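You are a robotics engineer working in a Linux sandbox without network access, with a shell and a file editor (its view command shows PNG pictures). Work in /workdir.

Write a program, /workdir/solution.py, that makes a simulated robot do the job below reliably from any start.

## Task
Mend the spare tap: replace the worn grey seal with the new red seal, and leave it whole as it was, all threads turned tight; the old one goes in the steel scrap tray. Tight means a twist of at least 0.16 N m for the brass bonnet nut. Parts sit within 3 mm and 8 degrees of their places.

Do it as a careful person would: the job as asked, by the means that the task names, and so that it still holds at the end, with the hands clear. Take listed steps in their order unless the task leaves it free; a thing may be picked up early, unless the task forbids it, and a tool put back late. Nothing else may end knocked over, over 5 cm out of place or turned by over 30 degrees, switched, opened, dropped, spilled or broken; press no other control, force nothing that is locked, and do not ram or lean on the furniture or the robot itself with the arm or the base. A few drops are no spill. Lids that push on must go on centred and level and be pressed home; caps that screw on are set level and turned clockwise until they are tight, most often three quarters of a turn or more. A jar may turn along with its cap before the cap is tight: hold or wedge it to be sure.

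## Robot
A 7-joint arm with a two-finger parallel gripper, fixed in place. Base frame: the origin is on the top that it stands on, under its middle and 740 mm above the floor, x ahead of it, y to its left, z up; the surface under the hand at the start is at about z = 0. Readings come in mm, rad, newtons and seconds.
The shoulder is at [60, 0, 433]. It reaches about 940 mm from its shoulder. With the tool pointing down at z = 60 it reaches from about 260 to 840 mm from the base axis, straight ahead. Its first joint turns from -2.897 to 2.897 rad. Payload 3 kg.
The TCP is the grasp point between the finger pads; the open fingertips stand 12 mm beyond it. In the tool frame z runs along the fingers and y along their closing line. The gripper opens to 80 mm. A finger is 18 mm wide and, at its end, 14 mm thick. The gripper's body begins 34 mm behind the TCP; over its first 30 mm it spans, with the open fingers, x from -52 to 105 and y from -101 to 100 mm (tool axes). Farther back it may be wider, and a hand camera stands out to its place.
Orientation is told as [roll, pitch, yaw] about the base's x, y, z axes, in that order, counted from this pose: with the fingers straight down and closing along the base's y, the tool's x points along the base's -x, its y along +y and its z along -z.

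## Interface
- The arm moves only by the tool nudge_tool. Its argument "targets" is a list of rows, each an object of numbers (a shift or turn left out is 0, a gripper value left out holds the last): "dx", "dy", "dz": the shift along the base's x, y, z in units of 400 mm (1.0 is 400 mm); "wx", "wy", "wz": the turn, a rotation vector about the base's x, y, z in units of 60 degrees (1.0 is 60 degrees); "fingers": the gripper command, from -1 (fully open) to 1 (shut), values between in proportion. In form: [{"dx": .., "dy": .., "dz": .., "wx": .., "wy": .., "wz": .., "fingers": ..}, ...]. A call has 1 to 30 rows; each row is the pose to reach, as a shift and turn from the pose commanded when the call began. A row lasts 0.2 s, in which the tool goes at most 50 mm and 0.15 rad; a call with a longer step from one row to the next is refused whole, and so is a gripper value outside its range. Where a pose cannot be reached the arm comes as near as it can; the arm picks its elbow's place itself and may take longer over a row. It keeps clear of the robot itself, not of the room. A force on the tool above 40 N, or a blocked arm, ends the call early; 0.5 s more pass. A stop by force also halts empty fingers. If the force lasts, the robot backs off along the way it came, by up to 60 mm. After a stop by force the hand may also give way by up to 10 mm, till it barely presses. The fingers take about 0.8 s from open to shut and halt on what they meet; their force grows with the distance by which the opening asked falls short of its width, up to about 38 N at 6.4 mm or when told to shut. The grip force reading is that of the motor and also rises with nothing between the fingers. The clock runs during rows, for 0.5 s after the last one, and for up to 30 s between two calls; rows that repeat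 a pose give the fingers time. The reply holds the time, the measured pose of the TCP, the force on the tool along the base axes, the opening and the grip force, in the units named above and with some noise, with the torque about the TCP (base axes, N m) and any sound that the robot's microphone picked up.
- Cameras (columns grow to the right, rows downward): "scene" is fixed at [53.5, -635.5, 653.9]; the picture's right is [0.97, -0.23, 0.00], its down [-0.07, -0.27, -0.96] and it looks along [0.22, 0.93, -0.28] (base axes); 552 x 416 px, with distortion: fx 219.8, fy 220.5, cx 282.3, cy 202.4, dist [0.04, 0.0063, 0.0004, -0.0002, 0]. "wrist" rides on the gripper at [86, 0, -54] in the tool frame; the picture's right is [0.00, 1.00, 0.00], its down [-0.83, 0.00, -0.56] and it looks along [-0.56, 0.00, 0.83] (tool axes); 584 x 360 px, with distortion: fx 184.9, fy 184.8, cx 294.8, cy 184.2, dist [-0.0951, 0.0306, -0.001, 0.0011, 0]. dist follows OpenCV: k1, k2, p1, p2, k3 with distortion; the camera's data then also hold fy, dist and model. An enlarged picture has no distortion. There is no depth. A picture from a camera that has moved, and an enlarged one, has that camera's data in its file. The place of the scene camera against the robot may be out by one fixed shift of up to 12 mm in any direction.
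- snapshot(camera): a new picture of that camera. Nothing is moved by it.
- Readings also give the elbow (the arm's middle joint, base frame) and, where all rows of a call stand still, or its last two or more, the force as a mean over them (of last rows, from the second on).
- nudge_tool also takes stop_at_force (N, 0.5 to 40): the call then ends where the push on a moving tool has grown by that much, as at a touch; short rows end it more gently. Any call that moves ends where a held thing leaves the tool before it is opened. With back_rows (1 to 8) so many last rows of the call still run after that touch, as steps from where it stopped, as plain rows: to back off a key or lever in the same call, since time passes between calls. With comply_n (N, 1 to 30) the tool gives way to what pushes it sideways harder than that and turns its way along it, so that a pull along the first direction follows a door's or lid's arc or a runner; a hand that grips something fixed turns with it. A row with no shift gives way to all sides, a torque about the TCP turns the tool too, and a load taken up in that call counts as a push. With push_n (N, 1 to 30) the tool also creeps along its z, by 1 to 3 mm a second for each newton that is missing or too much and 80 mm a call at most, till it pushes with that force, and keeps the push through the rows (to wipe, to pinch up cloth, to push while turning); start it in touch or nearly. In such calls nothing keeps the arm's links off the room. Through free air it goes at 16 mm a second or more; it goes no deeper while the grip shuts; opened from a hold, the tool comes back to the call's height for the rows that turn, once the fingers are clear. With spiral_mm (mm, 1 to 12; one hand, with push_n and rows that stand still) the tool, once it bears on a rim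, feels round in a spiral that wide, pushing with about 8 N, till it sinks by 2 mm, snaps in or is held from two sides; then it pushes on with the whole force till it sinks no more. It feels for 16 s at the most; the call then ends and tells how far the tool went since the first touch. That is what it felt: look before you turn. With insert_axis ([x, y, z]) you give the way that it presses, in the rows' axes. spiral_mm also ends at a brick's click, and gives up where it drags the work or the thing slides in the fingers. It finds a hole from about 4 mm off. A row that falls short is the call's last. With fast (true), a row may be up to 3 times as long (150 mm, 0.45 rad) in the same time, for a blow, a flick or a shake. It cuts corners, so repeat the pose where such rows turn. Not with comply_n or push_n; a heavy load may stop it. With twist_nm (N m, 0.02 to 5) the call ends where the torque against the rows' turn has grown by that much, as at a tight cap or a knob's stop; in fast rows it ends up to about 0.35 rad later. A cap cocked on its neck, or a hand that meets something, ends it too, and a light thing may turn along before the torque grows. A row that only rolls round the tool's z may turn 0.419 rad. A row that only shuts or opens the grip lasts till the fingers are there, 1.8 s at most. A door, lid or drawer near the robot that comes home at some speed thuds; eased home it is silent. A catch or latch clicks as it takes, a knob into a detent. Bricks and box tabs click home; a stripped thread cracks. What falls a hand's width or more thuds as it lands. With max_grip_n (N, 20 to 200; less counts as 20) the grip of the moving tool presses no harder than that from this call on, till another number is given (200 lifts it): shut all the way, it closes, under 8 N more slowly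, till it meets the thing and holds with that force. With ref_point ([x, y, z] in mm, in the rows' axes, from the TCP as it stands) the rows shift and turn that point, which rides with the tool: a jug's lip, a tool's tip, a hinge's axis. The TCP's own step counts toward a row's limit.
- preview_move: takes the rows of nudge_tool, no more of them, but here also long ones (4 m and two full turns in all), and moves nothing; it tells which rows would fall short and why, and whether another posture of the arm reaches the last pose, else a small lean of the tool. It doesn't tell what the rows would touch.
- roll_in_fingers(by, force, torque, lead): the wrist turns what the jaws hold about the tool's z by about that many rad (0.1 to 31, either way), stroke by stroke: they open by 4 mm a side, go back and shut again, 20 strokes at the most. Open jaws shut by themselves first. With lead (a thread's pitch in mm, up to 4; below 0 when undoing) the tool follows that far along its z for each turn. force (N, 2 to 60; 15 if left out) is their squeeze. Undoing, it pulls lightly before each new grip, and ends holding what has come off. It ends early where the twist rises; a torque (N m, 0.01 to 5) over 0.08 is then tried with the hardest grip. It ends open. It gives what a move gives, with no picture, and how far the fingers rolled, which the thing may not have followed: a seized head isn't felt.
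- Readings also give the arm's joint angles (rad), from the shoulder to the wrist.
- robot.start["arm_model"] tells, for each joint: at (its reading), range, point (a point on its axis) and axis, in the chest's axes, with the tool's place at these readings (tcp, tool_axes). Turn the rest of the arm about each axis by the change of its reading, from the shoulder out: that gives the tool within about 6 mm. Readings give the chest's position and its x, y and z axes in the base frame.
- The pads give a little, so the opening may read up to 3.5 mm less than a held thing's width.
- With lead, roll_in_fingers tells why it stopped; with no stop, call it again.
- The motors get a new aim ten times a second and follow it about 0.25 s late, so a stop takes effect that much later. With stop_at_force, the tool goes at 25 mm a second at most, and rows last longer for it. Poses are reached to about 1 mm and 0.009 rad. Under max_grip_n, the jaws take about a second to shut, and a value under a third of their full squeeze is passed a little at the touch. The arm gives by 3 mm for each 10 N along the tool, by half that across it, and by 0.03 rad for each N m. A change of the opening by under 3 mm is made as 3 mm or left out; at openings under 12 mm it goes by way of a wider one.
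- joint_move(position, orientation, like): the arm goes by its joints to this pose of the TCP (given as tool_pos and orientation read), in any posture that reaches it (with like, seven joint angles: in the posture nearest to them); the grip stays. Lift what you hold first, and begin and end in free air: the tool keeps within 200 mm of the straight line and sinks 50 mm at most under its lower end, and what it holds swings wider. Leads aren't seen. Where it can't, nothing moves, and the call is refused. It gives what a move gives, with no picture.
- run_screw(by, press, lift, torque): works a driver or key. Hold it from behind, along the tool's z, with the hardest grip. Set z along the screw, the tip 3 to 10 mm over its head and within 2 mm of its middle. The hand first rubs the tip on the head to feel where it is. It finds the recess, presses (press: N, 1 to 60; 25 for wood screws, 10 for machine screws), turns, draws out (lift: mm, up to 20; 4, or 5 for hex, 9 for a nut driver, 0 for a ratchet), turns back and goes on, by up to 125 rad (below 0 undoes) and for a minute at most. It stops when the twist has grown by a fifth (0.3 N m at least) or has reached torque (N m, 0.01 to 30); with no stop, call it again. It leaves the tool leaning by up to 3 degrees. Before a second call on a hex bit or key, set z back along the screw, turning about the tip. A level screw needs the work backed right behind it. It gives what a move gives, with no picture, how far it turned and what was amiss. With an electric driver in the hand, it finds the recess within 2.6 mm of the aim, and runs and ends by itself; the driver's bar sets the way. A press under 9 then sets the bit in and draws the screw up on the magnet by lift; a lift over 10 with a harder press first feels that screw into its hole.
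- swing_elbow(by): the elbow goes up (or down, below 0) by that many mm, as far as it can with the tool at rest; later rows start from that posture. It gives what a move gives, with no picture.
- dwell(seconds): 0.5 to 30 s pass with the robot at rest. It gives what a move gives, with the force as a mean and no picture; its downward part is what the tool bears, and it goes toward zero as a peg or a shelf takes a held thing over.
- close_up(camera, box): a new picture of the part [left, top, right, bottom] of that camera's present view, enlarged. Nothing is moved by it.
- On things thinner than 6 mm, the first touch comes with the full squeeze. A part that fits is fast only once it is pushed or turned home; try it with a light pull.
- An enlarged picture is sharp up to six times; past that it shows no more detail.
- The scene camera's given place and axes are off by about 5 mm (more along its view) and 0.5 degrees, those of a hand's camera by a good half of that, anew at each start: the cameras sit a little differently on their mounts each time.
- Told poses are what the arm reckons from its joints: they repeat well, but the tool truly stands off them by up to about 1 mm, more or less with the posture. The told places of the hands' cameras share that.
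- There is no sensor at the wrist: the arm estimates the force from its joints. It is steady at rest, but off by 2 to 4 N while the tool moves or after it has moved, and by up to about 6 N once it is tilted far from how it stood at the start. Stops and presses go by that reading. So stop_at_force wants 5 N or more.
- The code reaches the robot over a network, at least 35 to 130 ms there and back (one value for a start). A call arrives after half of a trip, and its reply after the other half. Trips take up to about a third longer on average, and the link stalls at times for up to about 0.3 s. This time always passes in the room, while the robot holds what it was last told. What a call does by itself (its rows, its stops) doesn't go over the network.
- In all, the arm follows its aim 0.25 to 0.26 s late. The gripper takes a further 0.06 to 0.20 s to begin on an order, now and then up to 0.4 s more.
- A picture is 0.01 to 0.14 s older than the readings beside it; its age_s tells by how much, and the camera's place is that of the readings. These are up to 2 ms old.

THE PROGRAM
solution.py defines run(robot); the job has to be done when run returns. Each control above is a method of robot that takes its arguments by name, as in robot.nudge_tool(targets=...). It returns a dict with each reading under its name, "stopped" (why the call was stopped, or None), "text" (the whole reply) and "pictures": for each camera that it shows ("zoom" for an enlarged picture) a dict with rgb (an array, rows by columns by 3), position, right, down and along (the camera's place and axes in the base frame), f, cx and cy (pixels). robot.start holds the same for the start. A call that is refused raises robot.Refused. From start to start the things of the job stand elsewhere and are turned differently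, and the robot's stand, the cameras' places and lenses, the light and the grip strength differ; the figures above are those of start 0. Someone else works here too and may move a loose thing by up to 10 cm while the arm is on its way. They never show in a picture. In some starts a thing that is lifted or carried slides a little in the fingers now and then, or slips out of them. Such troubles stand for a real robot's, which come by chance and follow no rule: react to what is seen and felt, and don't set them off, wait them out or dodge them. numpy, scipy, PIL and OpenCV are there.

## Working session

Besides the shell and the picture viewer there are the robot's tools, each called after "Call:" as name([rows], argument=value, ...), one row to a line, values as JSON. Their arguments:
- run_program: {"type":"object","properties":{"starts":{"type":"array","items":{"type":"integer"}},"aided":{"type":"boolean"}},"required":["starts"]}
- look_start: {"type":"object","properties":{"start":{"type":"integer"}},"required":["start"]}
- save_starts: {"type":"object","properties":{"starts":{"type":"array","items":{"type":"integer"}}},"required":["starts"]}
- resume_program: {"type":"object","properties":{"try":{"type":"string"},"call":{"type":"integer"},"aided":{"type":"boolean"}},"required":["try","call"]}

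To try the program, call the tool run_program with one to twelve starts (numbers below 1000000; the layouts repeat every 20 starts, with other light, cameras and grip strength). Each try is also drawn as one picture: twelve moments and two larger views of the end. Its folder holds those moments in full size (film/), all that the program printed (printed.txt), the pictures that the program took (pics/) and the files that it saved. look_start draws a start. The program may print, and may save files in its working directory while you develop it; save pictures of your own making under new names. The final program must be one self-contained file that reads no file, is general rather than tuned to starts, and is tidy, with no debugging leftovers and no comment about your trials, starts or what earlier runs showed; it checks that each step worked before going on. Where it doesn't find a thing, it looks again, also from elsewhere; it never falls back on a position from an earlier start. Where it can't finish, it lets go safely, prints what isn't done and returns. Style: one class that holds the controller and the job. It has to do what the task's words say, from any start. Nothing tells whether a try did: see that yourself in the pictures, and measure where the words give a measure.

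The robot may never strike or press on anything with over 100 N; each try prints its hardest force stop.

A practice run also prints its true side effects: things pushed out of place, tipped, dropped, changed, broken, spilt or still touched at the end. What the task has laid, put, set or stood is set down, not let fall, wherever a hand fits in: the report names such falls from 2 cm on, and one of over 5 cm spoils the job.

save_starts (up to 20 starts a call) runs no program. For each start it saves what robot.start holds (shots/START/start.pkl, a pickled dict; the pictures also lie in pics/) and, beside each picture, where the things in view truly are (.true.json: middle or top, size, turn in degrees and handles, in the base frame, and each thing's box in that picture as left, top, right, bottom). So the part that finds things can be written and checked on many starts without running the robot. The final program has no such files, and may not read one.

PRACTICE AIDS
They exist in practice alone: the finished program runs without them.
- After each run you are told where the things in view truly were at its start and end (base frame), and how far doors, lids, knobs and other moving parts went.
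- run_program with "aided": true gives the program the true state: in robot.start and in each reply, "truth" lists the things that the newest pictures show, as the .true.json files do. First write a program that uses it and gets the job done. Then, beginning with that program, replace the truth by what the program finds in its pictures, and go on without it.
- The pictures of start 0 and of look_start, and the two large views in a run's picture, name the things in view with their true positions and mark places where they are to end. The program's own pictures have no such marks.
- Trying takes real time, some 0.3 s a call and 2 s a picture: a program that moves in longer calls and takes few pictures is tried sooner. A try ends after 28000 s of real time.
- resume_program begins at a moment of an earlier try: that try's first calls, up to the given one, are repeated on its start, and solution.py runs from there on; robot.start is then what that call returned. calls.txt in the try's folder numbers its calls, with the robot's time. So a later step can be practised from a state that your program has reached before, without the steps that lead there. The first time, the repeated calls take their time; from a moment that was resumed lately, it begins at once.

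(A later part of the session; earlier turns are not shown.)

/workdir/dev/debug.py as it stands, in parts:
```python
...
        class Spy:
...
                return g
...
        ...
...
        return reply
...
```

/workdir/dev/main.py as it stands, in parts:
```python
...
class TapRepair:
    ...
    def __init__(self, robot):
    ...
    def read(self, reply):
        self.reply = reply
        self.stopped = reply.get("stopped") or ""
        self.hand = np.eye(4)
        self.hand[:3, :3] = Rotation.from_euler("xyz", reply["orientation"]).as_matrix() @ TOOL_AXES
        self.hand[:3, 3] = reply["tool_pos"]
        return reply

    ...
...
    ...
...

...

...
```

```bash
        """Goes up as far as needed, across and down to a pose in free air."""
        ends = np.array([[*self.bearing(pose[:3, 3]), self.wrist_swing(pose[:3, 3], yaw_of(pose))]
                         for pose in (self.aim, goal)])
        legs = int(norm(goal[:2, 3] - self.aim[:2, 3]) / 160) + 1
        obstacles = self.obstacles()
        for z in np.arange(max(self.aim[2, 3], goal[2, 3]), 520, 8):
            path = [self.upright([SHOULDER[0] + distance * np.cos(azimuth), distance * np.sin(azimuth), z],
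                                 azimuth - swing - WRIST_MIDDLE)
                    for azimuth, distance, swing in np.linspace(*ends, 16 * legs + 1)]
            width = max(self.reply["width"], opening or 0)
            if all(self.clearance(obstacles, pose, width, self.held) > 11 for pose in path):
                break
        if z > self.aim[2, 3] + 1:
            self.go(path[0])
        for pose in path[16::16]:
            self.jump(pose)
        if opening is not None or not np.allclose(self.aim, goal, atol=0.01):
            self.go(goal, opening=opening)

    # ----------------------------------------------------------- keeping clear

    def on_tap(self, name):
        place = self.places.get(name)
        return place is not None and place[2, 3] > 50 and norm(place[:2, 3] - self.tap[:2, 3]) < 15

    def obstacles(self, without=()):
        """Points on the tops of all that stands on the table."""
        points = [lattice(np.linspace(-200, 150, 24), np.linspace(-130, 210, 24), [100]),
                  circle(95, 480) + [SHOULDER[0], 0, 0]]
        if self.tap is not None:
            spout = np.linspace([30, 0, 68], [135, 0, 128], 10)
            points += [apply(self.tap, np.vstack([
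                circle(27, 79, 16), circle(16, 111, 12), spout + [0, 10, 0], spout - [0, 10, 0],
                apply(frame(yaw=-0.35), lattice(np.linspace(-68, 68, 12), np.linspace(-36, 36, 7), [22]))]))]
        if self.leaflet is not None:
            heights = np.linspace(0, 265, 16)
            points += [apply(self.leaflet, lattice(np.linspace(-215, 215, 30), [depth], [height]))
                       for height in heights for depth in (height * 0.364, 193 - height * 0.364)]
        if self.tray is not None and "tray" not in without:
            points += [apply(self.tray, lattice(np.linspace(-55, 55, 10), np.linspace(-45, 45, 8), [22]))]
        for name, place in self.places.items():
            if name not in without:
                for piece in PARTS[name].pieces:
                    corners = piece.points[::4] if len(piece.points) > 8 else piece.points
                    middle = piece.points.mean(0)
                    points += [apply(place, corners), apply(place, (corners + middle) / 2)]
        return np.vstack(points)

    def clearance(self, obstacles, hand, width, carried=None):
        """Distance between the hand, with what it carries, and the obstacles."""
        x, y, z = apply(inv(hand), obstacles).T
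        boxes = [(-10, 10, width / 2 + 15, -FINGERTIP), (-14, 14, width / 2 + 28, 8),
                 (-14, 14, width / 2 + 50, 20), (-36, 36, 102, 34), (-107, 54, 26, 34)]
        if carried:
            grip = self.grip if carried == self.held else frame((0, 0, -PARTS[carried].grasp))
            corners = apply(grip, np.vstack([piece.points for piece in PARTS[carried].pieces]))
            boxes.append((corners[:, 0].min(), corners[:, 0].max(), abs(corners[:, 1]).max(), corners[:, 2].min()))
        nearest = np.inf
        for back, front, side, bottom in boxes:
            gaps = np.array([np.maximum(back - x, x - front), abs(y) - side, bottom - z])
            nearest = min(nearest, (norm(np.maximum(gaps, 0), axis=0) + np.minimum(gaps.max(0), 0)).min())
        return nearest

    def roomiest(self, position, headings, width, without, carried=None):
        """The hand's pose at a place, with the heading that has most room and suits the wrist."""
        obstacles = self.obstacles(without)
        choices = []
        for heading, cost in headings:
            swing = abs(self.wrist_swing(position, heading))
            if swing < 2.72:
                hand = self.upright(position, heading)
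                room = self.clearance(obstacles, hand, width, carried)
                choices.append((cost + 8 * max(0, swing - 1.8) - min(room, 30), room, hand))
        return min(choices, key=lambda choice: choice[0])

    def parking_pose(self, name):
        """The hand's pose for standing a part on the bare table, near the tap and out of the way."""
        spec = PARTS[name]
        spots = []
        for spot in apply(self.tap, np.vstack([circle(radius, 0, 40) for radius in range(110, 291, 20)])):
            distance = self.bearing(spot)[1]
            if not 330 < distance < 690:
                continue
            cost = 0.3 * norm(spot - self.tap[:3, 3]) + 0.5 * max(0, 380 - distance)
            cost += 4 * max(0, 110 - self.table_margin(spot))
            cost += max(0, 150 - norm(spot - self.tray[:3, 3]))
            cost += max(0, 220 + apply(inv(self.leaflet), spot)[1])
            for other, place in self.places.items():
                if not self.on_tap(other):
                    cost += max(0, (150 if other == "new seal" else 110) - norm(spot - place[:3, 3]))
            spots.append((cost, spot))
        headings = [(self.heading + turn, abs(turn)) for turn in np.arange(-3, 3.1, 0.3)]
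        best = None
        for cost, spot in sorted(spots, key=lambda entry: entry[0]):
            if best and cost - 180 > best[0]:
                break
            extra, room, hand = self.roomiest(spot + [0, 0, spec.grasp], headings, spec.opening, (), name)
            if room > 8 and (best is None or cost + 6 * extra < best[0]):
                best = cost + 6 * extra, hand
        if best is None:
            raise RuntimeError(f"there is no room to put the {name} down")
        return best[1]

    # ------------------------------------------------------------------ seeing

    def view(self, picture, on_wrist=True):
        """A picture with its camera, put right for the error of the wrist camera's mount."""
        view = SimpleNamespace(
            rgb=picture["rgb"], eye=np.array(picture["position"], float), hand=self.hand,
            axes=np.array([picture["right"], picture["down"], picture["along"]], float),
            focal=np.array([picture["f"], picture.get("fy", picture["f"])], float),
            middle=np.array([picture["cx"], picture["cy"]], float),
            distortion=picture.get("dist"), width=self.reply["width"], maps={})
        return self.remounted(view, self.mount_error) if on_wrist else view

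    @staticmethod
    def remounted(view, error):
        axes = view.hand[:3, :3]
        turn = Rotation.from_rotvec(axes @ error[3:] / 200).as_matrix()
        return SimpleNamespace(**{**vars(view), "eye": view.eye + axes @ error[:3], "axes": view.axes @ turn.T})

    def snapshot(self, camera="wrist"):
        reply = self.read(self.robot.snapshot(camera=camera))
        return self.view(reply["pictures"][camera], camera == "wrist")

    def close_up(self, points):
        """An enlarged picture from the wrist that takes in these points."""
        size = np.array(self.lens.rgb.shape[1::-1], float)
        pixels = self.project(self.remounted(self.lens_at(self.hand), self.mount_error), points)
        low, high = np.clip([pixels.min(0), pixels.max(0)], 0, size)
        span = size * np.clip(((high - low) / size).max(), 1 / 6, 1)
        corner = np.clip((low + high - span) / 2, 0, size - span)
        reply = self.read(self.robot.close_up(camera="wrist", box=[int(v) for v in (*corner, *(corner + span))]))
        return self.view(reply["pictures"]["zoom"])

    def lens_at(self, hand):
        return SimpleNamespace(**{**vars(self.lens), "hand": hand, "eye": apply(hand, self.lens.eye),
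                                  "axes": self.lens.axes @ hand[:3, :3].T})

    @staticmethod
    def project(view, points):
        local = (np.asarray(points, float) - view.eye) @ view.axes.T
        depth = np.maximum(local[..., 2], 1.0)
        x, y = local[..., 0] / depth, local[..., 1] / depth
        if view.distortion is not None:
            k1, k2, p1, p2, k3 = view.distortion
            square = np.minimum(x * x + y * y, 9)
            radial = 1 + square * (k1 + square * (k2 + square * k3))
            x, y = (x * radial + 2 * p1 * x * y + p2 * (square + 2 * x * x),
                    y * radial + 2 * p2 * x * y + p1 * (square + 2 * y * y))
        return np.stack([x, y], -1) * view.focal + view.middle

    @staticmethod
    def sample(image, pixels, outside=None):
        pixels = pixels.astype(np.float32)
        border = cv2.BORDER_REPLICATE if outside is None else cv2.BORDER_CONSTANT
        return cv2.remap(image, pixels[..., 0], pixels[..., 1], cv2.INTER_LINEAR,
                         borderMode=border, borderValue=(outside or 0,) * 4)

    @staticmethod
    def likeness(view, colour):
        """A map that is high where the picture has this colour."""
        if colour not in view.maps:
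            red, green, blue = cv2.split(cv2.GaussianBlur(view.rgb.astype(np.float32), (0, 0), 1.0))
            total = red + green + blue + 30
            if colour in ("black", "grey"):
                view.maps[colour] = -0.4 * np.log(np.maximum(np.maximum(red, green), blue) + 20)
            else:
                view.maps[colour] = {"brass": 0.7 * (red + green - 2 * blue), "blue": blue - red,
                                     "white": red - blue, "red": red - green}[colour] / total
        return view.maps[colour]

    def outline(self, view, pieces, pose, others):
        """For each piece its colour, visible points of its outline and their normals in the picture."""
        for piece in pieces:
            pixels = self.project(view, apply(pose, piece.points))
            ring = ConvexHull(pixels, qhull_options="QJ").vertices
            sides = pixels[np.roll(ring, -1)] - pixels[ring]
            lengths = norm(sides, axis=1) + 1e-9
            run = np.r_[0, np.cumsum(lengths)]
            stations = np.arange(0.5, run[-1], max(4, run[-1] / 200))
            side = np.searchsorted(run, stations) - 1
            share = ((stations - run[side]) / lengths[side])[:, None]
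            points = piece.points[ring[side]] * (1 - share) + piece.points[np.roll(ring, -1)[side]] * share
            normals = sides[side][:, ::-1] * [1, -1] / lengths[side, None]
            visible = np.ones(len(points), bool)
            backed = np.zeros(len(points), bool)
            for other, place in [(p, pose) for p in pieces if p is not piece] + others:
                eye = apply(inv(place), view.eye)
                slope = (apply(inv(place) @ pose, points) - eye) @ other.planes[:, :3].T
                crossing = (0.6 - other.planes[:, 3] - other.planes[:, :3] @ eye) / np.where(slope == 0, 1e-9, slope)
                enters = np.where(slope < 0, crossing, -9).max(1)
                hit = enters < np.where(slope >= 0, crossing, 9).min(1)
                visible &= ~(hit & ((enters < 1) | (other.colour == piece.colour)))
                backed |= hit & (other.colour == "blue")
            if piece.colour == "white":
                visible &= backed
            inside = self.project(view, apply(pose, points))
            visible &= ((inside > 4) & (inside < np.array(view.rgb.shape[1::-1]) - 5)).all(1)
            if visible.any():
                yield piece.colour, points[visible], normals[visible]

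    def edges(self, view, pieces, pose, others, reach):
        """Outline points, their normals, the nearest edges of the right colour and how clear these are."""
        steps = np.arange(-reach - 3, reach + 4)
        found = []
        for colour, points, normals in self.outline(view, pieces, pose, others):
            points = apply(pose, points)
            pixels = self.project(view, points)
            profiles = self.sample(self.likeness(view, colour), pixels[:, None] + normals[:, None] * steps[:, None])
            fall = -gaussian_filter1d(profiles, 1.3, axis=1, order=1)
            merit = np.minimum(fall, 0.04 + 0.1 * fall) * np.exp(-0.5 * (steps / reach) ** 2)
            best = merit[:, 1:-1].argmax(1) + 1
            before, peak, after = (fall[np.arange(len(best)), best + k] for k in (-1, 0, 1))
            offset = steps[best] + np.clip(0.5 * (before - after) / np.minimum(before - 2 * peak + after, -1e-9), -1, 1)
            found.append((points, normals, pixels + normals * offset[:, None], np.clip(peak / 0.01 - 0.5, 0, 1)))
        return [np.concatenate(column) for column in zip(*found)]

    def fit(self, view, name, pose, freedom, reaches=(5, 3, 2, 1.2, 0.8, 0.8)):
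        """Moves a part's model onto its edges in a picture.

        freedom lists the shifts (0 to 2) and turns (3 to 5) allowed, along the hand's axes.
        Gives the pose and the share of the outline that lies on an edge.
        """
        pieces = PARTS[name].pieces
        others = [(piece, self.tap) for piece in TAP_BODY]
        others += [(piece, place) for other, place in self.places.items()
                   if other != name for piece in PARTS[other].pieces
                   if not self.on_tap(other) or PARTS[other].seat < PARTS[name].seat and other != "cartridge"]
        half = view.width / 2
        for side in (-1, 1):
            corners = [(x, side * (half + y), z) for x in (-9, 9)
                       for y, z in ((0, -FINGERTIP), (14, -FINGERTIP), (0, 14), (22, 14))]
            others.append((solid("black", corners), view.hand))
        axes = view.hand[:3, :3] if name == self.held else frame(yaw=yaw_of(view.hand))[:3, :3]
        modes = np.kron(np.diag([1, 1 / 30]), axes.T)[list(freedom)]
        for reach in reaches:
            centre = apply(pose, pieces[0].points.mean(0))
            scale = view.focal[0] / max((centre - view.eye) @ view.axes[2], 20)
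            found = self.edges(view, pieces, pose, others, max(2, int(reach * scale)))
            if not found or len(found[0]) < 12:
                return pose, 0.0
            points, normals, targets, clarity = found
            pixels = self.project(view, points)
            misses = ((targets - pixels) * normals).sum(1) / scale
            slopes = np.stack([
                ((self.project(view, points + 0.1 * (mode[:3] + np.cross(mode[3:], points - centre))) - pixels)
                 * normals).sum(1) / (0.1 * scale) for mode in modes], 1)
            change = np.zeros(len(modes))
            for spread in (1, 0.6, 0.4, 0.3, 0.25):
                weights = clarity / (1 + ((misses - slopes @ change) / (spread * reach)) ** 2) ** 2
                change = np.linalg.solve((slopes.T * weights) @ slopes + 0.05 * np.eye(len(modes)),
                                         (slopes.T * weights) @ misses)
            motion = change @ modes
            pose = twisted(pose, motion[:3], motion[3:], centre)
        return pose, float(np.mean((abs(misses - slopes @ change) < max(0.6, 1 / scale)) & (clarity > 0.3)))

    def close_up_of(self, name, pose, margin=8):
        corners = apply(pose, np.vstack([piece.points for piece in PARTS[name].pieces]))
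        return self.close_up(corners[:, None] + margin * np.vstack([np.eye(3), -np.eye(3)]).reshape(1, -1, 3)
                             if False else np.vstack([corners + margin * way for way in (*np.eye(3), *-np.eye(3))]))

    def measure(self, name):
        """Looks closely at a resting part and puts its place right."""
        guess = self.places[name]
        view = self.close_up_of(name, guess)
        pose, match = self.fit(view, name, guess, (0, 1, 2, 5) if PARTS[name].keyed else (0, 1, 2))
        if match < 0.6:
            raise LookupError(f"the {name} is not where it was")
        return pose

    def look_in_hand(self):
        """Measures how the held part sits between the fingers."""
        name = self.held
        view = self.close_up_of(name, self.hand @ self.grip)
        freedom = (0, 1, 2, 4, 5) if PARTS[name].keyed else (0, 1, 2, 4)
        pose, match = self.fit(view, name, view.hand @ self.grip, freedom)
        if match < 0.6:
            raise LookupError(f"the {name} is not in the hand")
        self.grip = inv(view.hand) @ pose

    def find_dots(self, view, centre, leeway):
        """Pixels of the blue and the red dot on the handle, or None."""
        red, green, blue = cv2.split(cv2.GaussianBlur(view.rgb.astype(np.float32), (0, 0), 1.0))
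        scale = view.focal[0] / ((centre - view.eye) @ view.axes[2])
        radius = 2.2 * scale
        rows, columns = np.indices(red.shape)
        around = self.project(view, centre)
        dots = []
        for tint in (blue - red, red - green):
            blobs = cv2.GaussianBlur(tint, (0, 0), 0.6 * radius) - cv2.GaussianBlur(tint, (0, 0), 1.8 * radius)
            blobs[np.hypot(columns - around[0], rows - around[1]) > leeway * scale] = 0
            row, column = np.unravel_index(blobs.argmax(), blobs.shape)
            distance = np.hypot(columns - column, rows - row) / radius
            ground = np.median(tint[(distance > 1.5) & (distance < 2.2)])
            contrast = np.median(tint[distance < 0.4]) - ground
            if contrast < 6:
                return None
            weights = (np.clip((tint - ground) / contrast, 0.25, 0.75) - 0.25) * (distance < 1.5)
            dots.append([(weights * columns).sum() / weights.sum(), (weights * rows).sum() / weights.sum()])
            around, leeway = dots[0], 13
        return np.array(dots)

    def calibrate(self, sightings):
        """Finds the tap's pose and the error of the camera's mount from the dots as seen from all sides."""
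        def misses(x):
            dots = apply(frame([x[6], x[7], 0], x[8]), DOTS)
            rows = [x[:6] * [0.02, 0.02, 0.02, 0.06, 0.06, 0.06]]
            for view, pixels in sightings:
                view = self.remounted(view, x[:6])
                rows.append(((self.project(view, dots) - pixels) * norm(dots[0] - view.eye) / view.focal).ravel())
            return np.concatenate(rows)

        starts = [np.r_[np.zeros(6), self.tap[:2, 3], yaw] for yaw in (0, 2.1, 4.2)]
        best = min((least_squares(misses, x, loss="soft_l1", f_scale=0.3) for x in starts), key=lambda r: r.cost)
        if np.median(abs(best.fun)) > 0.5:
            raise RuntimeError("the tap could not be measured")
        self.mount_error = best.x[:6]
        self.tap = frame([best.x[6], best.x[7], 0], best.x[8])

    # ----------------------------------------------------------------- the job

    def survey(self):
        """Finds the tap, measures it from all sides and maps what stands round it."""
        centre = self.find_tap()
        self.tap = frame([*centre, 0])
        azimuth = self.bearing(centre)[0]
        swings = [2.35, 0.8, -0.8, -2.35]
        if self.wrist_swing(self.aim[:3, 3], yaw_of(self.aim)) < 0:
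            swings.reverse()
        views, sightings = [], []
        top = np.r_[centre, DOTS[0, 2]]
        for z, swing in zip([350] * 4 + [255, 205] * 2, swings + swings[::-1]):
            hand = self.upright([*centre, z], azimuth - swing - WRIST_MIDDLE)
            if views:
                self.jump(hand)
            else:
                self.travel(hand, 80)
            if z == 350:
                views.append(self.snapshot())
            view = self.close_up(top + circle(25, 0))
            dots = self.find_dots(view, top, 20)
            if dots is not None:
                sightings.append((view, dots))
        if len(sightings) < 6:
            raise RuntimeError("the tap could not be measured")
        self.calibrate(sightings)
        self.places = {name: raised(self.tap, spec.seat) for name, spec in PARTS.items() if name != "new seal"}
        self.map_table([self.remounted(view, self.mount_error) for view in views])
        spout = yaw_of(self.tap)
        self.heading = min(spout + np.linspace(-0.5, 0.5, 11), key=lambda heading: abs(heading - spout) + 3 * max(
            0, abs(self.wrist_swing(centre, heading)) - 2.2))

    def grasp_pose(self, name):
        """The hand's pose for gripping a part where it is now."""
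        spec, place = PARTS[name], self.places[name]
        if self.on_tap(name):
            return self.upright([*self.tap[:2, 3], place[2, 3] + spec.grasp], self.heading)
        position = apply(place, [0, 0, spec.grasp])
        if spec.keyed:
            spout = yaw_of(self.tap)
            offset = wrap(self.heading - spout)
            headings = [(yaw_of(place) + turn, 10 * abs(turn - offset)) for turn in np.linspace(-0.5, 0.5, 11)
                        if abs(self.wrist_swing(self.tap[:3, 3], spout + turn)) < 2.72]
        else:
            usual = self.heading + (yaw_of(place) - yaw_of(self.tap)) * (name == "shroud")
            headings = [(usual + turn, 2 * abs(turn)) for turn in np.arange(-3.1, 3.2, 0.1)]
        _, room, hand = self.roomiest(position, headings, spec.opening, [name])
        if room < 0:
            raise RuntimeError(f"there is no room for the hand at the {name}")
        return hand

    def over(self, name, hand):
        """The pose from which the hand sees a part that it would grip at this pose."""
        spec = PARTS[name]
        return self.upright(hand[:3, 3] + [0, 0, spec.height - spec.grasp + 36
                                           + 26 * (name in ("nut", "shroud") and self.on_tap(name))], yaw_of(hand))

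    def reach_for(self, name):
        """Looks at a part and brings the open fingers round it."""
        spec = PARTS[name]
        for _ in range(3):
            self.travel(self.over(name, self.grasp_pose(name)), spec.opening)
            before, self.places[name] = self.places[name], self.measure(name)
            if norm(before[:2, 3] - self.places[name][:2, 3]) < 5:
                break
        hand = self.grasp_pose(name)
        self.travel(self.over(name, hand))
        if name.endswith("seal"):
            floor = spec.seat if self.on_tap(name) else 0
            self.lower(raised(hand, floor + FINGERTIP - hand[2, 3]), beyond=4)
            if self.hand[2, 3] > floor + FINGERTIP + 4:
                raise LookupError(f"the fingers met something over the {name}")
            self.slide(raised(hand, self.hand[2, 3] + 1.3 - hand[2, 3]))
        elif not self.slide(hand, step=5, stop_at_force=10) and self.hand[2, 3] > hand[2, 3] + 3:
            raise LookupError(f"the fingers met something over the {name}")

    def close_on(self, name):
        spec = PARTS[name]
        if spec.squeeze:
            self.fingers(spec.squeeze + 3.5)
        self.fingers(spec.squeeze)
        if self.reply["width"] < 2 * spec.radius - 6:
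            raise LookupError(f"the fingers missed the {name}")
        self.held, self.grip = name, inv(self.hand) @ self.places.pop(name)

    def pick(self, name):
        """Takes a part from the tap or the table and checks how it sits in the hand."""
        if self.held == name:
            return
        self.reach_for(name)
        from_tap = self.on_tap(name)
        if name == "nut" and not self.nut_undone:
            self.unscrew()
        else:
            self.close_on(name)
        if from_tap:
            goal = raised(self.aim, 20)
            if not any(self.slide(goal, step=2) for _ in range(3)):
                raise RuntimeError(f"the {name} does not come off")
            self.go(raised(self.aim, max(0, self.tap_top() + 12 - self.underside())), step=15)
        else:
            self.rise(14)
        self.look_in_hand()

    def unscrew(self):
        for _ in range(10):
            if "come off" in self.roll(-2 * np.pi):
                self.nut_undone = True
                self.places["nut"] = frame([*self.tap[:2, 3], self.hand[2, 3] - PARTS["nut"].grasp], yaw_of(self.hand))
                self.close_on("nut")
                self.rise(6)
                self.turn_back()
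                return
            self.turn_back()
        raise RuntimeError("the nut does not come undone")

    def tap_top(self):
        return max([111] + [place[2, 3] + PARTS[name].height for name, place in self.places.items()
                            if self.on_tap(name)])

    def underside(self):
        """Height of the held part's underside."""
        return (self.hand @ self.grip)[2, 3]

    def carrying_to(self, position, heading, yaw=None):
        """The hand's pose that has the held part upright at a place, and a keyed one at this yaw."""
        level = frame(yaw=heading + yaw_of(self.grip) if yaw is None else yaw)
        if tilt_of(self.grip) < 0.025:
            hand = frame(yaw=yaw_of(level) - yaw_of(self.grip))
        else:
            hand = level @ inv(self.grip)
        hand[:3, 3] = position - hand[:3, :3] @ self.grip[:3, 3]
        return hand

    def release(self):
        """Lets the held part go and rises to where it can be seen."""
        name, pose = self.held, self.hand @ self.grip
        self.held = None
        self.places[name] = frame(pose[:3, 3], yaw_of(pose))
        self.fingers(PARTS[name].opening)
        self.go(self.over(name, frame(pose[:3, 3] + [0, 0, PARTS[name].grasp], yaw_of(self.aim))), step=15)

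    def park(self, name):
        """Stands the held part on the table."""
        hand = self.parking_pose(name)
        spot = np.r_[hand[:2, 3], 0]
        self.travel(raised(self.carrying_to(spot, yaw_of(hand)), 14))
        self.look_in_hand()
        self.lower(self.carrying_to(spot, yaw_of(hand)), beyond=5)
        self.release()
        self.places[name] = self.measure(name)

    def take_off(self, name):
        if self.held or self.on_tap(name):
            self.pick(name)
            self.park(name)

    def scrap(self, name):
        """Takes the old seal off its post and lays it in the tray."""
        if not self.held and self.in_tray(name):
            return
        self.pick(name)
        for _ in range(4):
            headings = [(self.heading + turn, abs(turn)) for turn in np.arange(-3.1, 3.2, 0.1)]
            spots = apply(self.tray, lattice([-16, 0, 16], [-8, 0, 8], [4 + FINGERTIP]))
            choices = [self.roomiest(spot, headings, PARTS[name].opening, ["tray"]) for spot in spots]
            _, _, hand = min(choices, key=lambda choice: choice[0] + 40 * tilt_of(choice[2])
                             + 0.3 * norm(choice[2][:2, 3] - self.tray[:2, 3]))
            self.travel(self.upright(hand[:3, 3] + [0, 0, 45], yaw_of(hand)))
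            before = self.tray
            self.find_tray()
            if norm(before[:2, 3] - self.tray[:2, 3]) < 8:
                break
        self.look_in_hand()
        self.lower(raised(hand, max(0, 4 - (hand @ self.grip)[2, 3])), beyond=6)
        self.rise(1.5)
        self.release()
        self.places[name][2, 3] = 4
        self.places[name] = self.measure(name)
        if not self.in_tray(name):
            raise LookupError("the old seal is not in the tray")

    def in_tray(self, name):
        return (abs(apply(inv(self.tray), self.places[name][:3, 3])) < [45, 35, 15]).all()

    def put_on(self, name):
        """Fetches a part, sets it on the tap and drives it home."""
        spec = PARTS[name]
        self.pick(name)
        yaw = yaw_of(self.tap) if spec.keyed else None
        hover = np.r_[self.tap[:2, 3], self.tap_top() + 12]
        self.travel(self.carrying_to(hover, self.heading, yaw))
        self.look_in_hand()
        self.go(self.carrying_to(hover, self.heading, yaw))
        rest = spec.seat + {"new seal": 16, "nut": 6, "shroud": 1.5}.get(name, 0)
        self.lower(self.carrying_to(np.r_[self.tap[:2, 3], rest], self.heading, yaw))
        if name != "new seal":
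            self.press(8)
        if self.underside() > rest + 3.5:
            raise RuntimeError(f"the {name} does not go on")
        if name == "nut":
            self.tighten()
        elif name == "new seal":
            self.press_seal_home()
        else:
            for force in {"shroud": (14, 22, 30), "handle": (14, 20), "cartridge": ()}[name]:
                self.press(force, rows=5)
                if "snap" in self.reply["text"]:
                    break
            self.release()
        self.places[name] = raised(self.tap, spec.seat)
        self.travel(self.over(name, self.grasp_pose(name)))
        height = self.measure(name)[2, 3]
        if abs(height - spec.seat) > 2.5:
            raise RuntimeError(f"the {name} is not home")

    def press_seal_home(self):
        self.release()
        self.fingers(16)
        self.lower(self.upright([*self.tap[:2, 3], self.places["new seal"][2, 3] + 9 + FINGERTIP], self.heading))
        for force in (20, 26, 30, 30):
            self.press(force, rows=12)
            if self.hand[2, 3] < 101 + FINGERTIP + 1:
                break
        self.go(self.upright([*self.tap[:2, 3], 140], self.heading), step=10)

    def tighten(self):
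        self.held = None
        for _ in range(8):
            tight = "torque asked for" in self.roll(2 * np.pi, torque=TIGHT)
            self.turn_back()
            if tight:
                self.go(self.upright([*self.tap[:2, 3], 200], self.heading), step=15)
                return
        raise RuntimeError("the nut does not come tight")

    def recover(self, name):
        """Finds out where a part has got to."""
        if self.held:
            self.places[name] = self.hand @ self.grip
            self.held = None
        self.fingers(PARTS[name].opening)
        self.rise(40)
        self.find_part(name)

    def attempt(self, step, name):
        for _ in range(6):
            try:
                return step(name)
            except LookupError as trouble:
                print(f"{trouble}; looking for it")
                self.recover(name)
        raise RuntimeError(f"the {name} could not be handled")

    def run(self):
        steps = [(self.take_off, name) for name in ("handle", "shroud", "nut", "cartridge")]
        steps += [(self.scrap, "old seal")]
        steps += [(self.put_on, name) for name in ("new seal", "cartridge", "nut", "shroud", "handle")]
        try:
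            self.survey()
            while steps:
                self.attempt(*steps[0])
                steps.pop(0)
            self.rise(80)
            print("The tap is mended.")
        except (RuntimeError, self.robot.Refused) as trouble:
            print(f"Stopped: {trouble}. Not done:",
                  ", ".join(f"{step.__name__.replace('_', ' ')} the {name}" for step, name in steps))


def run(robot):
    TapRepair(robot).run()
E
python3 - <<'E'
s=open('/workdir/dev/main.py').read()
s=s.replace("""        return self.close_up(corners[:, None] + margin * np.vstack([np.eye(3), -np.eye(3)]).reshape(1, -1, 3)
                             if False else np.vstack([corners + margin * way for way in (*np.eye(3), *-np.eye(3))]))
""","""        return self.close_up(np.vstack([corners + margin * way for way in (*np.eye(3), *-np.eye(3))]))
""")
open('/workdir/dev/main.py','w').write(s)
E
cat > dev/debug.py <<'E'


# ============================ development harness ============================
import sys, io, pickle, traceback, time as _time
TN = {"handle": "black tap handle", "shroud": "black shroud", "nut": "brass bonnet nut", "cartridge": "blue tap cartridge", "old seal": "worn grey seal", "new seal": "new red seal"}
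def _r(x, n=1): return np.round(np.asarray(x, float), n).tolist()
class Logged(TapRepair):
    def __init__(s, robot):
        s.truth = {}; s.log = []; s.now = None; s.mount_error = np.zeros(6); s.events = []
        super().__init__(robot)
    def stack(s):
        f = sys._getframe(2); o = []
        while f:
            n = f.f_code.co_name
            if n not in ('run', 'attempt', 'moved', 'nudge', 'read', '<genexpr>', '<module>', 'view', 'close_up', 'close_up_of', '<listcomp>', '<lambda>') and hasattr(TapRepair, n) and (not o or o[-1] != n): o.append(n)
            f = f.f_back
        return '/'.join(o[::-1])
    def read(s, reply):
        super().read(reply)
        if reply.get('truth') is not None and reply.get('pictures'):
            s.now = reply['truth']
            for t in reply['truth']: s.truth[t['name']] = t
        return reply
    def moved(s, reply, goal):
        r = reply
        extra = [l[:150] for l in r['text'].split('\n') if l.split(':')[0] not in ('time', 'tool_pos', 'orientation', 'wrist_force', 'torque', 'width', 'grip_force', 'joint angles', 'elbow', 'chest position', 'chest axes', "joints allow a turn about the tool's z of", 'mean force')]
        q = r['joint angles']
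        print(f"{r['time']:.0f}", s.stack(), r['tool_pos'], 'F', r['wrist_force'], 'w', r['width'], r['grip_force'], 'q', _r([q[2], q[4], q[6]], 2), *extra)
        super().moved(reply, goal)
    def view(s, picture, on_wrist=True):
        v = super().view(picture, on_wrist)
        q = {k: x for k, x in picture.items() if k != 'rgb'}; q['png'] = cv2.imencode('.png', picture['rgb'])[1]
        s.log.append(dict(tag=s.stack(), name=getattr(s, 'cur', None), pic=q, hand=s.hand.copy(), width=s.reply['width'], truth=s.now, q=s.reply['joint angles'], wrist=on_wrist,
                          state=dict(tap=getattr(s, 'tap', None), tray=getattr(s, 'tray', None), leaflet=getattr(s, 'leaflet', None), places={k: p.copy() for k, p in getattr(s, 'places', {}).items()}, held=getattr(s, 'held', None), grip=getattr(s, 'grip', None), mount_error=s.mount_error, heading=getattr(s, 'heading', None))))
        return v
    def true_pose(s, name, fresh=False):
        t = next((t for t in s.now or [] if t['name'] == TN[name]), None) if fresh else s.truth.get(TN[name])
        if t is None: return None, None
        yaw = np.radians(t['yaw'] + 90); c = np.array(t['centre'], float) - frame(yaw=yaw)[:3, :3] @ [{'handle': 31, 'cartridge': -2.3}.get(name, 0), 0, PARTS[name].height / 2]
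        if name == 'handle' and t['tilt'] < 20: c[2] += 31 * np.sin(np.radians(t['tilt']))
        return frame(c, yaw), t
    def report(s, what, name, pose, match):
        T, t = s.true_pose(name, True); D = inv(s.hand) @ pose
        m = f"   {what} {name} match {match:.2f} at {_r(pose[:3, 3])} rel {_r(D[:3, 3])} rot {_r(np.degrees(Rotation.from_matrix(D[:3, :3]).as_euler('ZYX')[:2]))}"
        if T is not None: m += f" | err {_r(D[:3, 3] - (inv(s.hand) @ T)[:3, 3])} yaw {np.degrees(wrap(yaw_of(pose) - yaw_of(T))):.1f} truetilt {t['tilt']}"
        print(m); s.log[-1].setdefault('fits', []).append((name, pose, match))
    def fit(s, view, name, pose, freedom, *a, **k):
        p, m = super().fit(view, name, pose, freedom, *a, **k)
        if not a and not k: s.report('fit', name, p, m)
        return p, m
    def calibrate(s, sightings):
        super().calibrate(sightings); T, t = s.true_pose('shroud')
        print('   cal', _r(s.mount_error, 2), 'tap', _r(s.tap[:2, 3]), round(np.degrees(yaw_of(s.tap)), 1), len(sightings), *([] if T is None else ['err', _r((inv(T) @ s.tap)[:2, 3]), round(np.degrees(wrap(yaw_of(s.tap) - yaw_of(T))), 1)]))
    def attempt(s, step, name):
        s.cur = name; print('=====', step.__name__, name); return super().attempt(step, name)
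    def recover(s, name):
        print('EVENT', f"{s.reply['time']:.0f}", s.stack(), name, repr(sys.exc_info()[1])[12:60], 'hand', _r(s.hand[:3, 3], 0), 'w', s.reply['width'], '<-', traceback.extract_tb(sys.exc_info()[2])[1:][-6:] and '/'.join(f.name for f in traceback.extract_tb(sys.exc_info()[2])[1:] if f.name not in ('moved', 'nudge')))
        return super().recover(name)
class Aided(Logged):
    def find_tap(s):
        s.snapshot('scene')
        return np.array(s.truth['black shroud']['centre'][:2]) + np.random.default_rng(int(s.hand[0, 3])).uniform(-4, 4, 2)
    def map_table(s, views):
        L = s.truth.get('leaflet')
        s.leaflet = frame([*L['centre'][:2], 0], np.radians(L['yaw'])) @ frame([0, -96.5, 0]) if L else frame([0, 3000, 0])
        if L and apply(inv(s.leaflet), s.tap[:3, 3])[1] > 96: s.leaflet = s.leaflet @ frame([0, 193, 0], np.pi)
        t = s.truth['scrap']; s.tray = frame([*t['top'][:2], 0], np.radians(t['yaw']))
        s.places['new seal'] = s.true_pose('new seal')[0]; s.places['new seal'][2, 3] = 0
    def table_margin(s, spot): return 200 if spot[0] > 0 else 0
    def find_tray(s):
        s.snapshot(); t = s.truth['scrap']; new = frame([*t['top'][:2], 0], np.radians(t['yaw']))
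        if norm(new - s.tray) > 5: print('EVENT tray moved', _r(s.tray[:2, 3]), _r(new[:2, 3]), _r(s.hand[:3, 3]))
        s.tray = new
    def find_part(s, name):
        s.snapshot(); s.snapshot('scene'); old = s.places.pop(name)
        s.travel(s.upright([*old[:2, 3], 260], yaw_of(s.aim))); s.snapshot()
        T, t = s.true_pose(name); print('EVENT found', name, t['centre'], 'yaw', t['yaw'], 'tilt', t['tilt'], 'was', _r(old[:3, 3], 0), round(np.degrees(yaw_of(old))) - 90)
        if 12 < t['tilt'] < (168 if 'seal' in name else 181):
            s.travel(s.upright([*t['centre'][:2], 200], yaw_of(s.aim))); s.snapshot(); raise RuntimeError('tilted')
        s.places[name] = T
def run(robot):
    out = sys.stdout; sys.stdout = buf = io.StringIO(); t0 = _time.process_time()
    j = (Aided if AIDED else Logged)(robot)
    try: j.run()
    except Exception: print('CRASH', traceback.format_exc()[-700:])
    finally:
        try: j.snapshot()
        except Exception: pass
        sys.stdout = out; text = buf.getvalue(); open('trace.txt', 'w').write(text); pickle.dump(j.log, open('log.pkl', 'wb'))
        for l in text.split('\n'):
            if l.startswith(('EVENT', 'Stopped', 'The tap')): print(l[:170].split('Not done')[0])
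        if 'CRASH' in text: print(text[text.index('CRASH'):])
        print('cpu', round(_time.process_time() - t0))
E
cat > dev/build.sh <<'E'
#!/bin/bash
cd /workdir; (cat dev/main.py; echo "AIDED=${1:-0}"; cat dev/debug.py) > solution.py; python3 -c "import solution"
E
chmod +x dev/build.sh; dev/build.sh 1
```

```text
(no output)
```

Call:
run_program(starts=[101,102], aided=true)

```text
start 101: the program ran to its end; ended at 0 s after 2 calls; force stops 0; side effects: none; picture: runs/016_start101/film.png
truly, at the start (base frame, mm): new red seal middle [598.0, 388.0, 5.0], turned 68.0 degrees; black tap handle middle [492.0, 244.0, 163.0], turned 155.0 degrees; black shroud middle [506.0, 272.0, 109.0], turned 155.0 degrees; scrap top [682.0, 463.0, 4.0], turned -135.0 degrees
truly, at the end (base frame, mm): new red seal middle [598.0, 388.0, 5.0], turned 68.0 degrees; black tap handle middle [492.0, 244.0, 163.0], turned 155.0 degrees; black shroud middle [506.0, 272.0, 109.0], turned 155.0 degrees; scrap top [682.0, 463.0, 4.0], turned -135.0 degrees
CRASH  run
    try: j.run()
         ~~~~~^^
  File "solution.py", line 859, in run
    self.survey()
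    ~~~~~~~~~~~^^
  File "solution.py", line 603, in survey
    centre = self.find_tap()
  File "solution.py", line 933, in find_tap
    s.snapshot('scene')
    ~~~~~~~~~~^^^^^^^^^
  File "solution.py", line 402, in snapshot
    reply = self.read(self.robot.snapshot(camera=camera))
  File "solution.py", line 891, in read
    super().read(reply)
    ~~~~~~~~~~~~^^^^^^^
  File "solution.py", line 150, in read
    self.hand[:3, :3] = Rotation.from_euler("xyz", reply["orientation"]).as_matrix() @ TOOL_AXES
                                                   ~~~~~^^^^^^^^^^^^^^^
KeyError: 'orientation'


cpu 0

start 102: the program ran to its end; ended at 0 s after 2 calls; force stops 0; side effects: none; picture: runs/016_start102/film.png
truly, at the start (base frame, mm): new red seal middle [96.0, -299.0, 5.0], turned 30.0 degrees; black tap handle middle [322.0, -285.0, 163.0], turned -115.0 degrees; black shroud middle [294.0, -272.0, 109.0], turned -115.0 degrees; scrap top [178.0, -176.0, 4.0], turned -91.0 degrees; leaflet middle [377.0, 0.0, 133.0], turned -48.0 degrees
truly, at the end (base frame, mm): new red seal middle [96.0, -299.0, 5.0], turned 30.0 degrees; black tap handle middle [322.0, -285.0, 163.0], turned -115.0 degrees; black shroud middle [294.0, -272.0, 109.0], turned -115.0 degrees; scrap top [178.0, -176.0, 4.0], turned -91.0 degrees; leaflet middle [377.0, 0.0, 133.0], turned -48.0 degrees
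CRASH  run
    try: j.run()
         ~~~~~^^
  File "solution.py", line 859, in run
    self.survey()
    ~~~~~~~~~~~^^
  File "solution.py", line 603, in survey
    centre = self.find_tap()
  File "solution.py", line 933, in find_tap
    s.snapshot('scene')
    ~~~~~~~~~~^^^^^^^^^
  File "solution.py", line 402, in snapshot
    reply = self.read(self.robot.snapshot(camera=camera))
  File "solution.py", line 891, in read
    super().read(reply)
    ~~~~~~~~~~~~^^^^^^^
  File "solution.py", line 150, in read
    self.hand[:3, :3] = Rotation.from_euler("xyz", reply["orientation"]).as_matrix() @ TOOL_AXES
                                                   ~~~~~^^^^^^^^^^^^^^^
KeyError: 'orientation'


cpu 0
```

```bash
cd /workdir && python3 - <<'E'
s=open('dev/main.py').read()
s=s.replace("""        reply = self.read(self.robot.snapshot(camera=camera))
        return self.view(reply["pictures"][camera], camera == "wrist")
""","""        return self.view(self.robot.snapshot(camera=camera)["pictures"][camera], camera == "wrist")
""")
s=s.replace("""        reply = self.read(self.robot.close_up(camera="wrist", box=[int(v) for v in (*corner, *(corner + span))]))
""","""        reply = self.robot.close_up(camera="wrist", box=[int(v) for v in (*corner, *(corner + span))])
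""")
open('dev/main.py','w').write(s)
s=open('dev/debug.py').read()
s=s.replace("""        super().__init__(robot)
""","""        class Spy:
            def __getattr__(_, k):
                f = getattr(robot, k)
                if k not in ('snapshot', 'close_up'): return f
                def g(**a): r = f(**a); s.note(r); return r
                return g
        s.note(robot.start)
        super().__init__(Spy())
""")
s=s.replace("""    def read(s, reply):
        super().read(reply)
        if reply.get('truth')""","""    def note(s, reply):
        if reply.get('truth')""")
open('dev/debug.py','w').write(s)
E
dev/build.sh 1; grep -n "self.read(" dev/main.py
```

```text
132:        self.read(robot.start)
156:        self.read(reply)
```

Call:
run_program(starts=[101,102], aided=true)

```text
start 101: the program ran to its end; ended at 11 s after 8 calls; force stops 0; side effects: none; picture: runs/017_start101/film.png
truly, at the start (base frame, mm): new red seal middle [598.0, 388.0, 5.0], turned 68.0 degrees; black tap handle middle [492.0, 244.0, 163.0], turned 155.0 degrees; black shroud middle [506.0, 272.0, 109.0], turned 155.0 degrees; scrap top [682.0, 463.0, 4.0], turned -135.0 degrees
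truly, at the end (base frame, mm): new red seal middle [598.0, 388.0, 5.0], turned 68.0 degrees; black tap handle middle [492.0, 244.0, 163.0], turned 155.0 degrees; black shroud middle [506.0, 272.0, 109.0], turned 155.0 degrees; scrap top [682.0, 463.0, 4.0], turned -135.0 degrees
Stopped: the hand was held up on its way. 
cpu 0

start 102: the program ran to its end; ended at 12 s after 7 calls; force stops 0; side effects: tr lever is still touched; picture: runs/017_start102/film.png
truly, at the start (base frame, mm): new red seal middle [96.0, -299.0, 5.0], turned 30.0 degrees; black tap handle middle [322.0, -285.0, 163.0], turned -115.0 degrees; black shroud middle [294.0, -272.0, 109.0], turned -115.0 degrees; scrap top [178.0, -176.0, 4.0], turned -91.0 degrees; leaflet middle [377.0, 0.0, 133.0], turned -48.0 degrees
truly, at the end (base frame, mm): new red seal middle [96.0, -299.0, 5.0], turned 30.0 degrees; black tap handle middle [324.0, -278.0, 163.0], turned -104.0 degrees; black shroud middle [294.0, -272.0, 109.0], turned -115.0 degrees; scrap top [178.0, -176.0, 4.0], turned -91.0 degrees; leaflet middle [377.0, 0.0, 133.0], turned -48.0 degrees; steel scrap tray middle [178.0, -176.0, 11.0], turned -91.0 degrees
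Stopped: the hand was held up on its way. 
cpu 0
```

```bash
cd /workdir && cat runs/017_start101/trace.txt runs/017_start102/trace.txt | cut -c1-420; cat runs/017_start102/calls.txt
```

```text
7 survey/travel/go/slide [476.8, -86.4, 349.3] F [-3.7, 3.5, 3.8] w 80.1 0.0 q [0.15, 2.29, -3.51]
9 survey/travel/go/slide [478.1, -86.3, 350.4] F [-4.9, 2.0, 1.8] w 80.1 0.0 q [-0.04, 2.28, -3.64] out of reach, approached as far as the arm can: row 6 (row 6: joint 6, 7 at its end (1 is at the shoulder); short by 1.0 mm and 0.07 rad)
10 survey/travel/jump [478.1, -86.4, 350.5] F [-4.8, 2.1, 1.8] w 80.1 0.0 q [-0.04, 2.28, -3.64] out of reach, approached as far as the arm can: row 1
10 survey/travel/jump/slide [480.3, -85.7, 350.6] F [-5.6, 2.0, 1.9] w 80.1 0.1 q [-0.03, 2.31, -3.66] out of reach, approached as far as the arm can: row 1 (row 1: joint 6, 7 at its end (1 is at the shoulder); short by 2.0 mm and 0.052 rad)
11 survey/travel/jump/go/slide [483.3, -81.9, 351.3] F [-5.9, 0.3, 3.6] w 80.1 0.0 q [-0.03, 2.34, -3.66] out of reach, approached as far as the arm can: row 1 (row 1: joint 6, 7 at its end (1 is at the shoulder); short by 24.0 mm and 0.07 rad)
Stopped: the hand was held up on its way. Not done: take off the handle, take off the shroud, take off the nut, take off the cartridge, scrap the old seal, put on the new seal, put on the cartridge, put on the nut, put on the shroud, put on the handle
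1 survey/travel/jump [468.6, -124.2, 352.0] F [0.0, 0.1, -0.1] w 80.0 0.0 q [-0.44, -0.16, -0.18] out of reach, approached as far as the arm can: row 1
4 survey/travel/jump/slide [390.5, -212.2, 352.0] F [-0.3, -0.5, 1.4] w 80.0 0.1 q [-0.37, -0.18, 0.77]
10 survey/travel/jump/go/slide [390.0, -212.4, 352.1] F [-0.9, -4.3, 2.1] w 80.0 0.1 q [-0.31, 0.68, 0.13]
12 survey/travel/jump/go/slide [393.4, -213.9, 355.5] F [-0.8, -2.3, 4.2] w 80.0 0.1 q [0.47, 0.97, 0.98] the wrist leant on something, up to 60 N hardest press of base, trunk or arm so far: 58 N stops so far: 1 stopped in row 4: the arm was blocked (hand on something outside); the commanded pose is now the measured one
Stopped: the hand was held up on its way. Not done: take off the handle, take off the shroud, take off the nut, take off the cartridge, scrap the old seal, put on the new seal, put on the cartridge, put on the nut, put on the shroud, put on the handle
1 0.1 s snapshot
2 1.0 s swing_elbow
3 4.2 s nudge_tool
4 9.7 s nudge_tool
5 12.2 s nudge_tool
6 12.2 s snapshot
```

```bash
cd /workdir && sed -i -e 's/ @ TOOL_AXES//' -e '/^TOOL_AXES/d' dev/main.py && grep -n "TOOL_AXES\|as_euler\|from_euler" dev/main.py; dev/build.sh 1
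```

```text
22:    pose[:3, :3] = Rotation.from_euler("ZY", [yaw, pitch]).as_matrix()
149:        self.hand[:3, :3] = Rotation.from_euler("xyz", reply["orientation"]).as_matrix()
264:        angles = Rotation.from_matrix(goal[:3, :3]).as_euler("xyz")
```

Call:
run_program(starts=[101,102], aided=true)

```text
start 101: the program ran to its end; ended at 37 s after 33 calls; force stops 0; side effects: none; picture: runs/018_start101/film.png
truly, at the start (base frame, mm): new red seal middle [598.0, 388.0, 5.0], turned 68.0 degrees; black tap handle middle [492.0, 244.0, 163.0], turned 155.0 degrees; black shroud middle [506.0, 272.0, 109.0], turned 155.0 degrees; scrap top [682.0, 463.0, 4.0], turned -135.0 degrees
truly, at the end (base frame, mm): new red seal middle [598.0, 388.0, 5.0], turned 68.0 degrees; black tap handle middle [492.0, 244.0, 163.0], turned 155.0 degrees; black shroud middle [506.0, 272.0, 109.0], turned 155.0 degrees; scrap top [682.0, 463.0, 4.0], turned -135.0 degrees; leaflet middle [805.0, 255.0, 133.0], turned -119.0 degrees; steel scrap tray middle [682.0, 463.0, 11.0], turned -135.0 degrees
Stopped: there is no room for the hand at the handle. 
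cpu 1

start 102: the program ran to its end; ended at 336 s after 183 calls; force stops 2, the hardest at 83 N; side effects: none; picture: runs/018_start102/film.png
truly, at the start (base frame, mm): new red seal middle [96.0, -299.0, 5.0], turned 30.0 degrees; black tap handle middle [322.0, -285.0, 163.0], turned -115.0 degrees; black shroud middle [294.0, -272.0, 109.0], turned -115.0 degrees; scrap top [178.0, -176.0, 4.0], turned -91.0 degrees; leaflet middle [377.0, 0.0, 133.0], turned -48.0 degrees
truly, at the end (base frame, mm): new red seal middle [282.0, -266.0, 114.0], turned -10.0 degrees; blue tap cartridge middle [120.0, -455.0, 33.0], turned -115.0 degrees; black tap handle middle [240.0, -391.0, 12.0], turned -80.0 degrees; brass bonnet nut middle [226.0, -513.0, 31.0], turned -95.0 degrees; black shroud middle [325.0, -440.0, 41.0], turned -64.0 degrees; worn grey seal middle [185.0, -191.0, 9.0], turned -104.0 degrees; scrap top [178.0, -176.0, 4.0], turned -91.0 degrees; steel scrap tray middle [178.0, -176.0, 11.0], turned -91.0 degrees; leaflet middle [377.0, 0.0, 133.0], turned -48.0 degrees
Stopped: the new seal is not home. 
cpu 3
```

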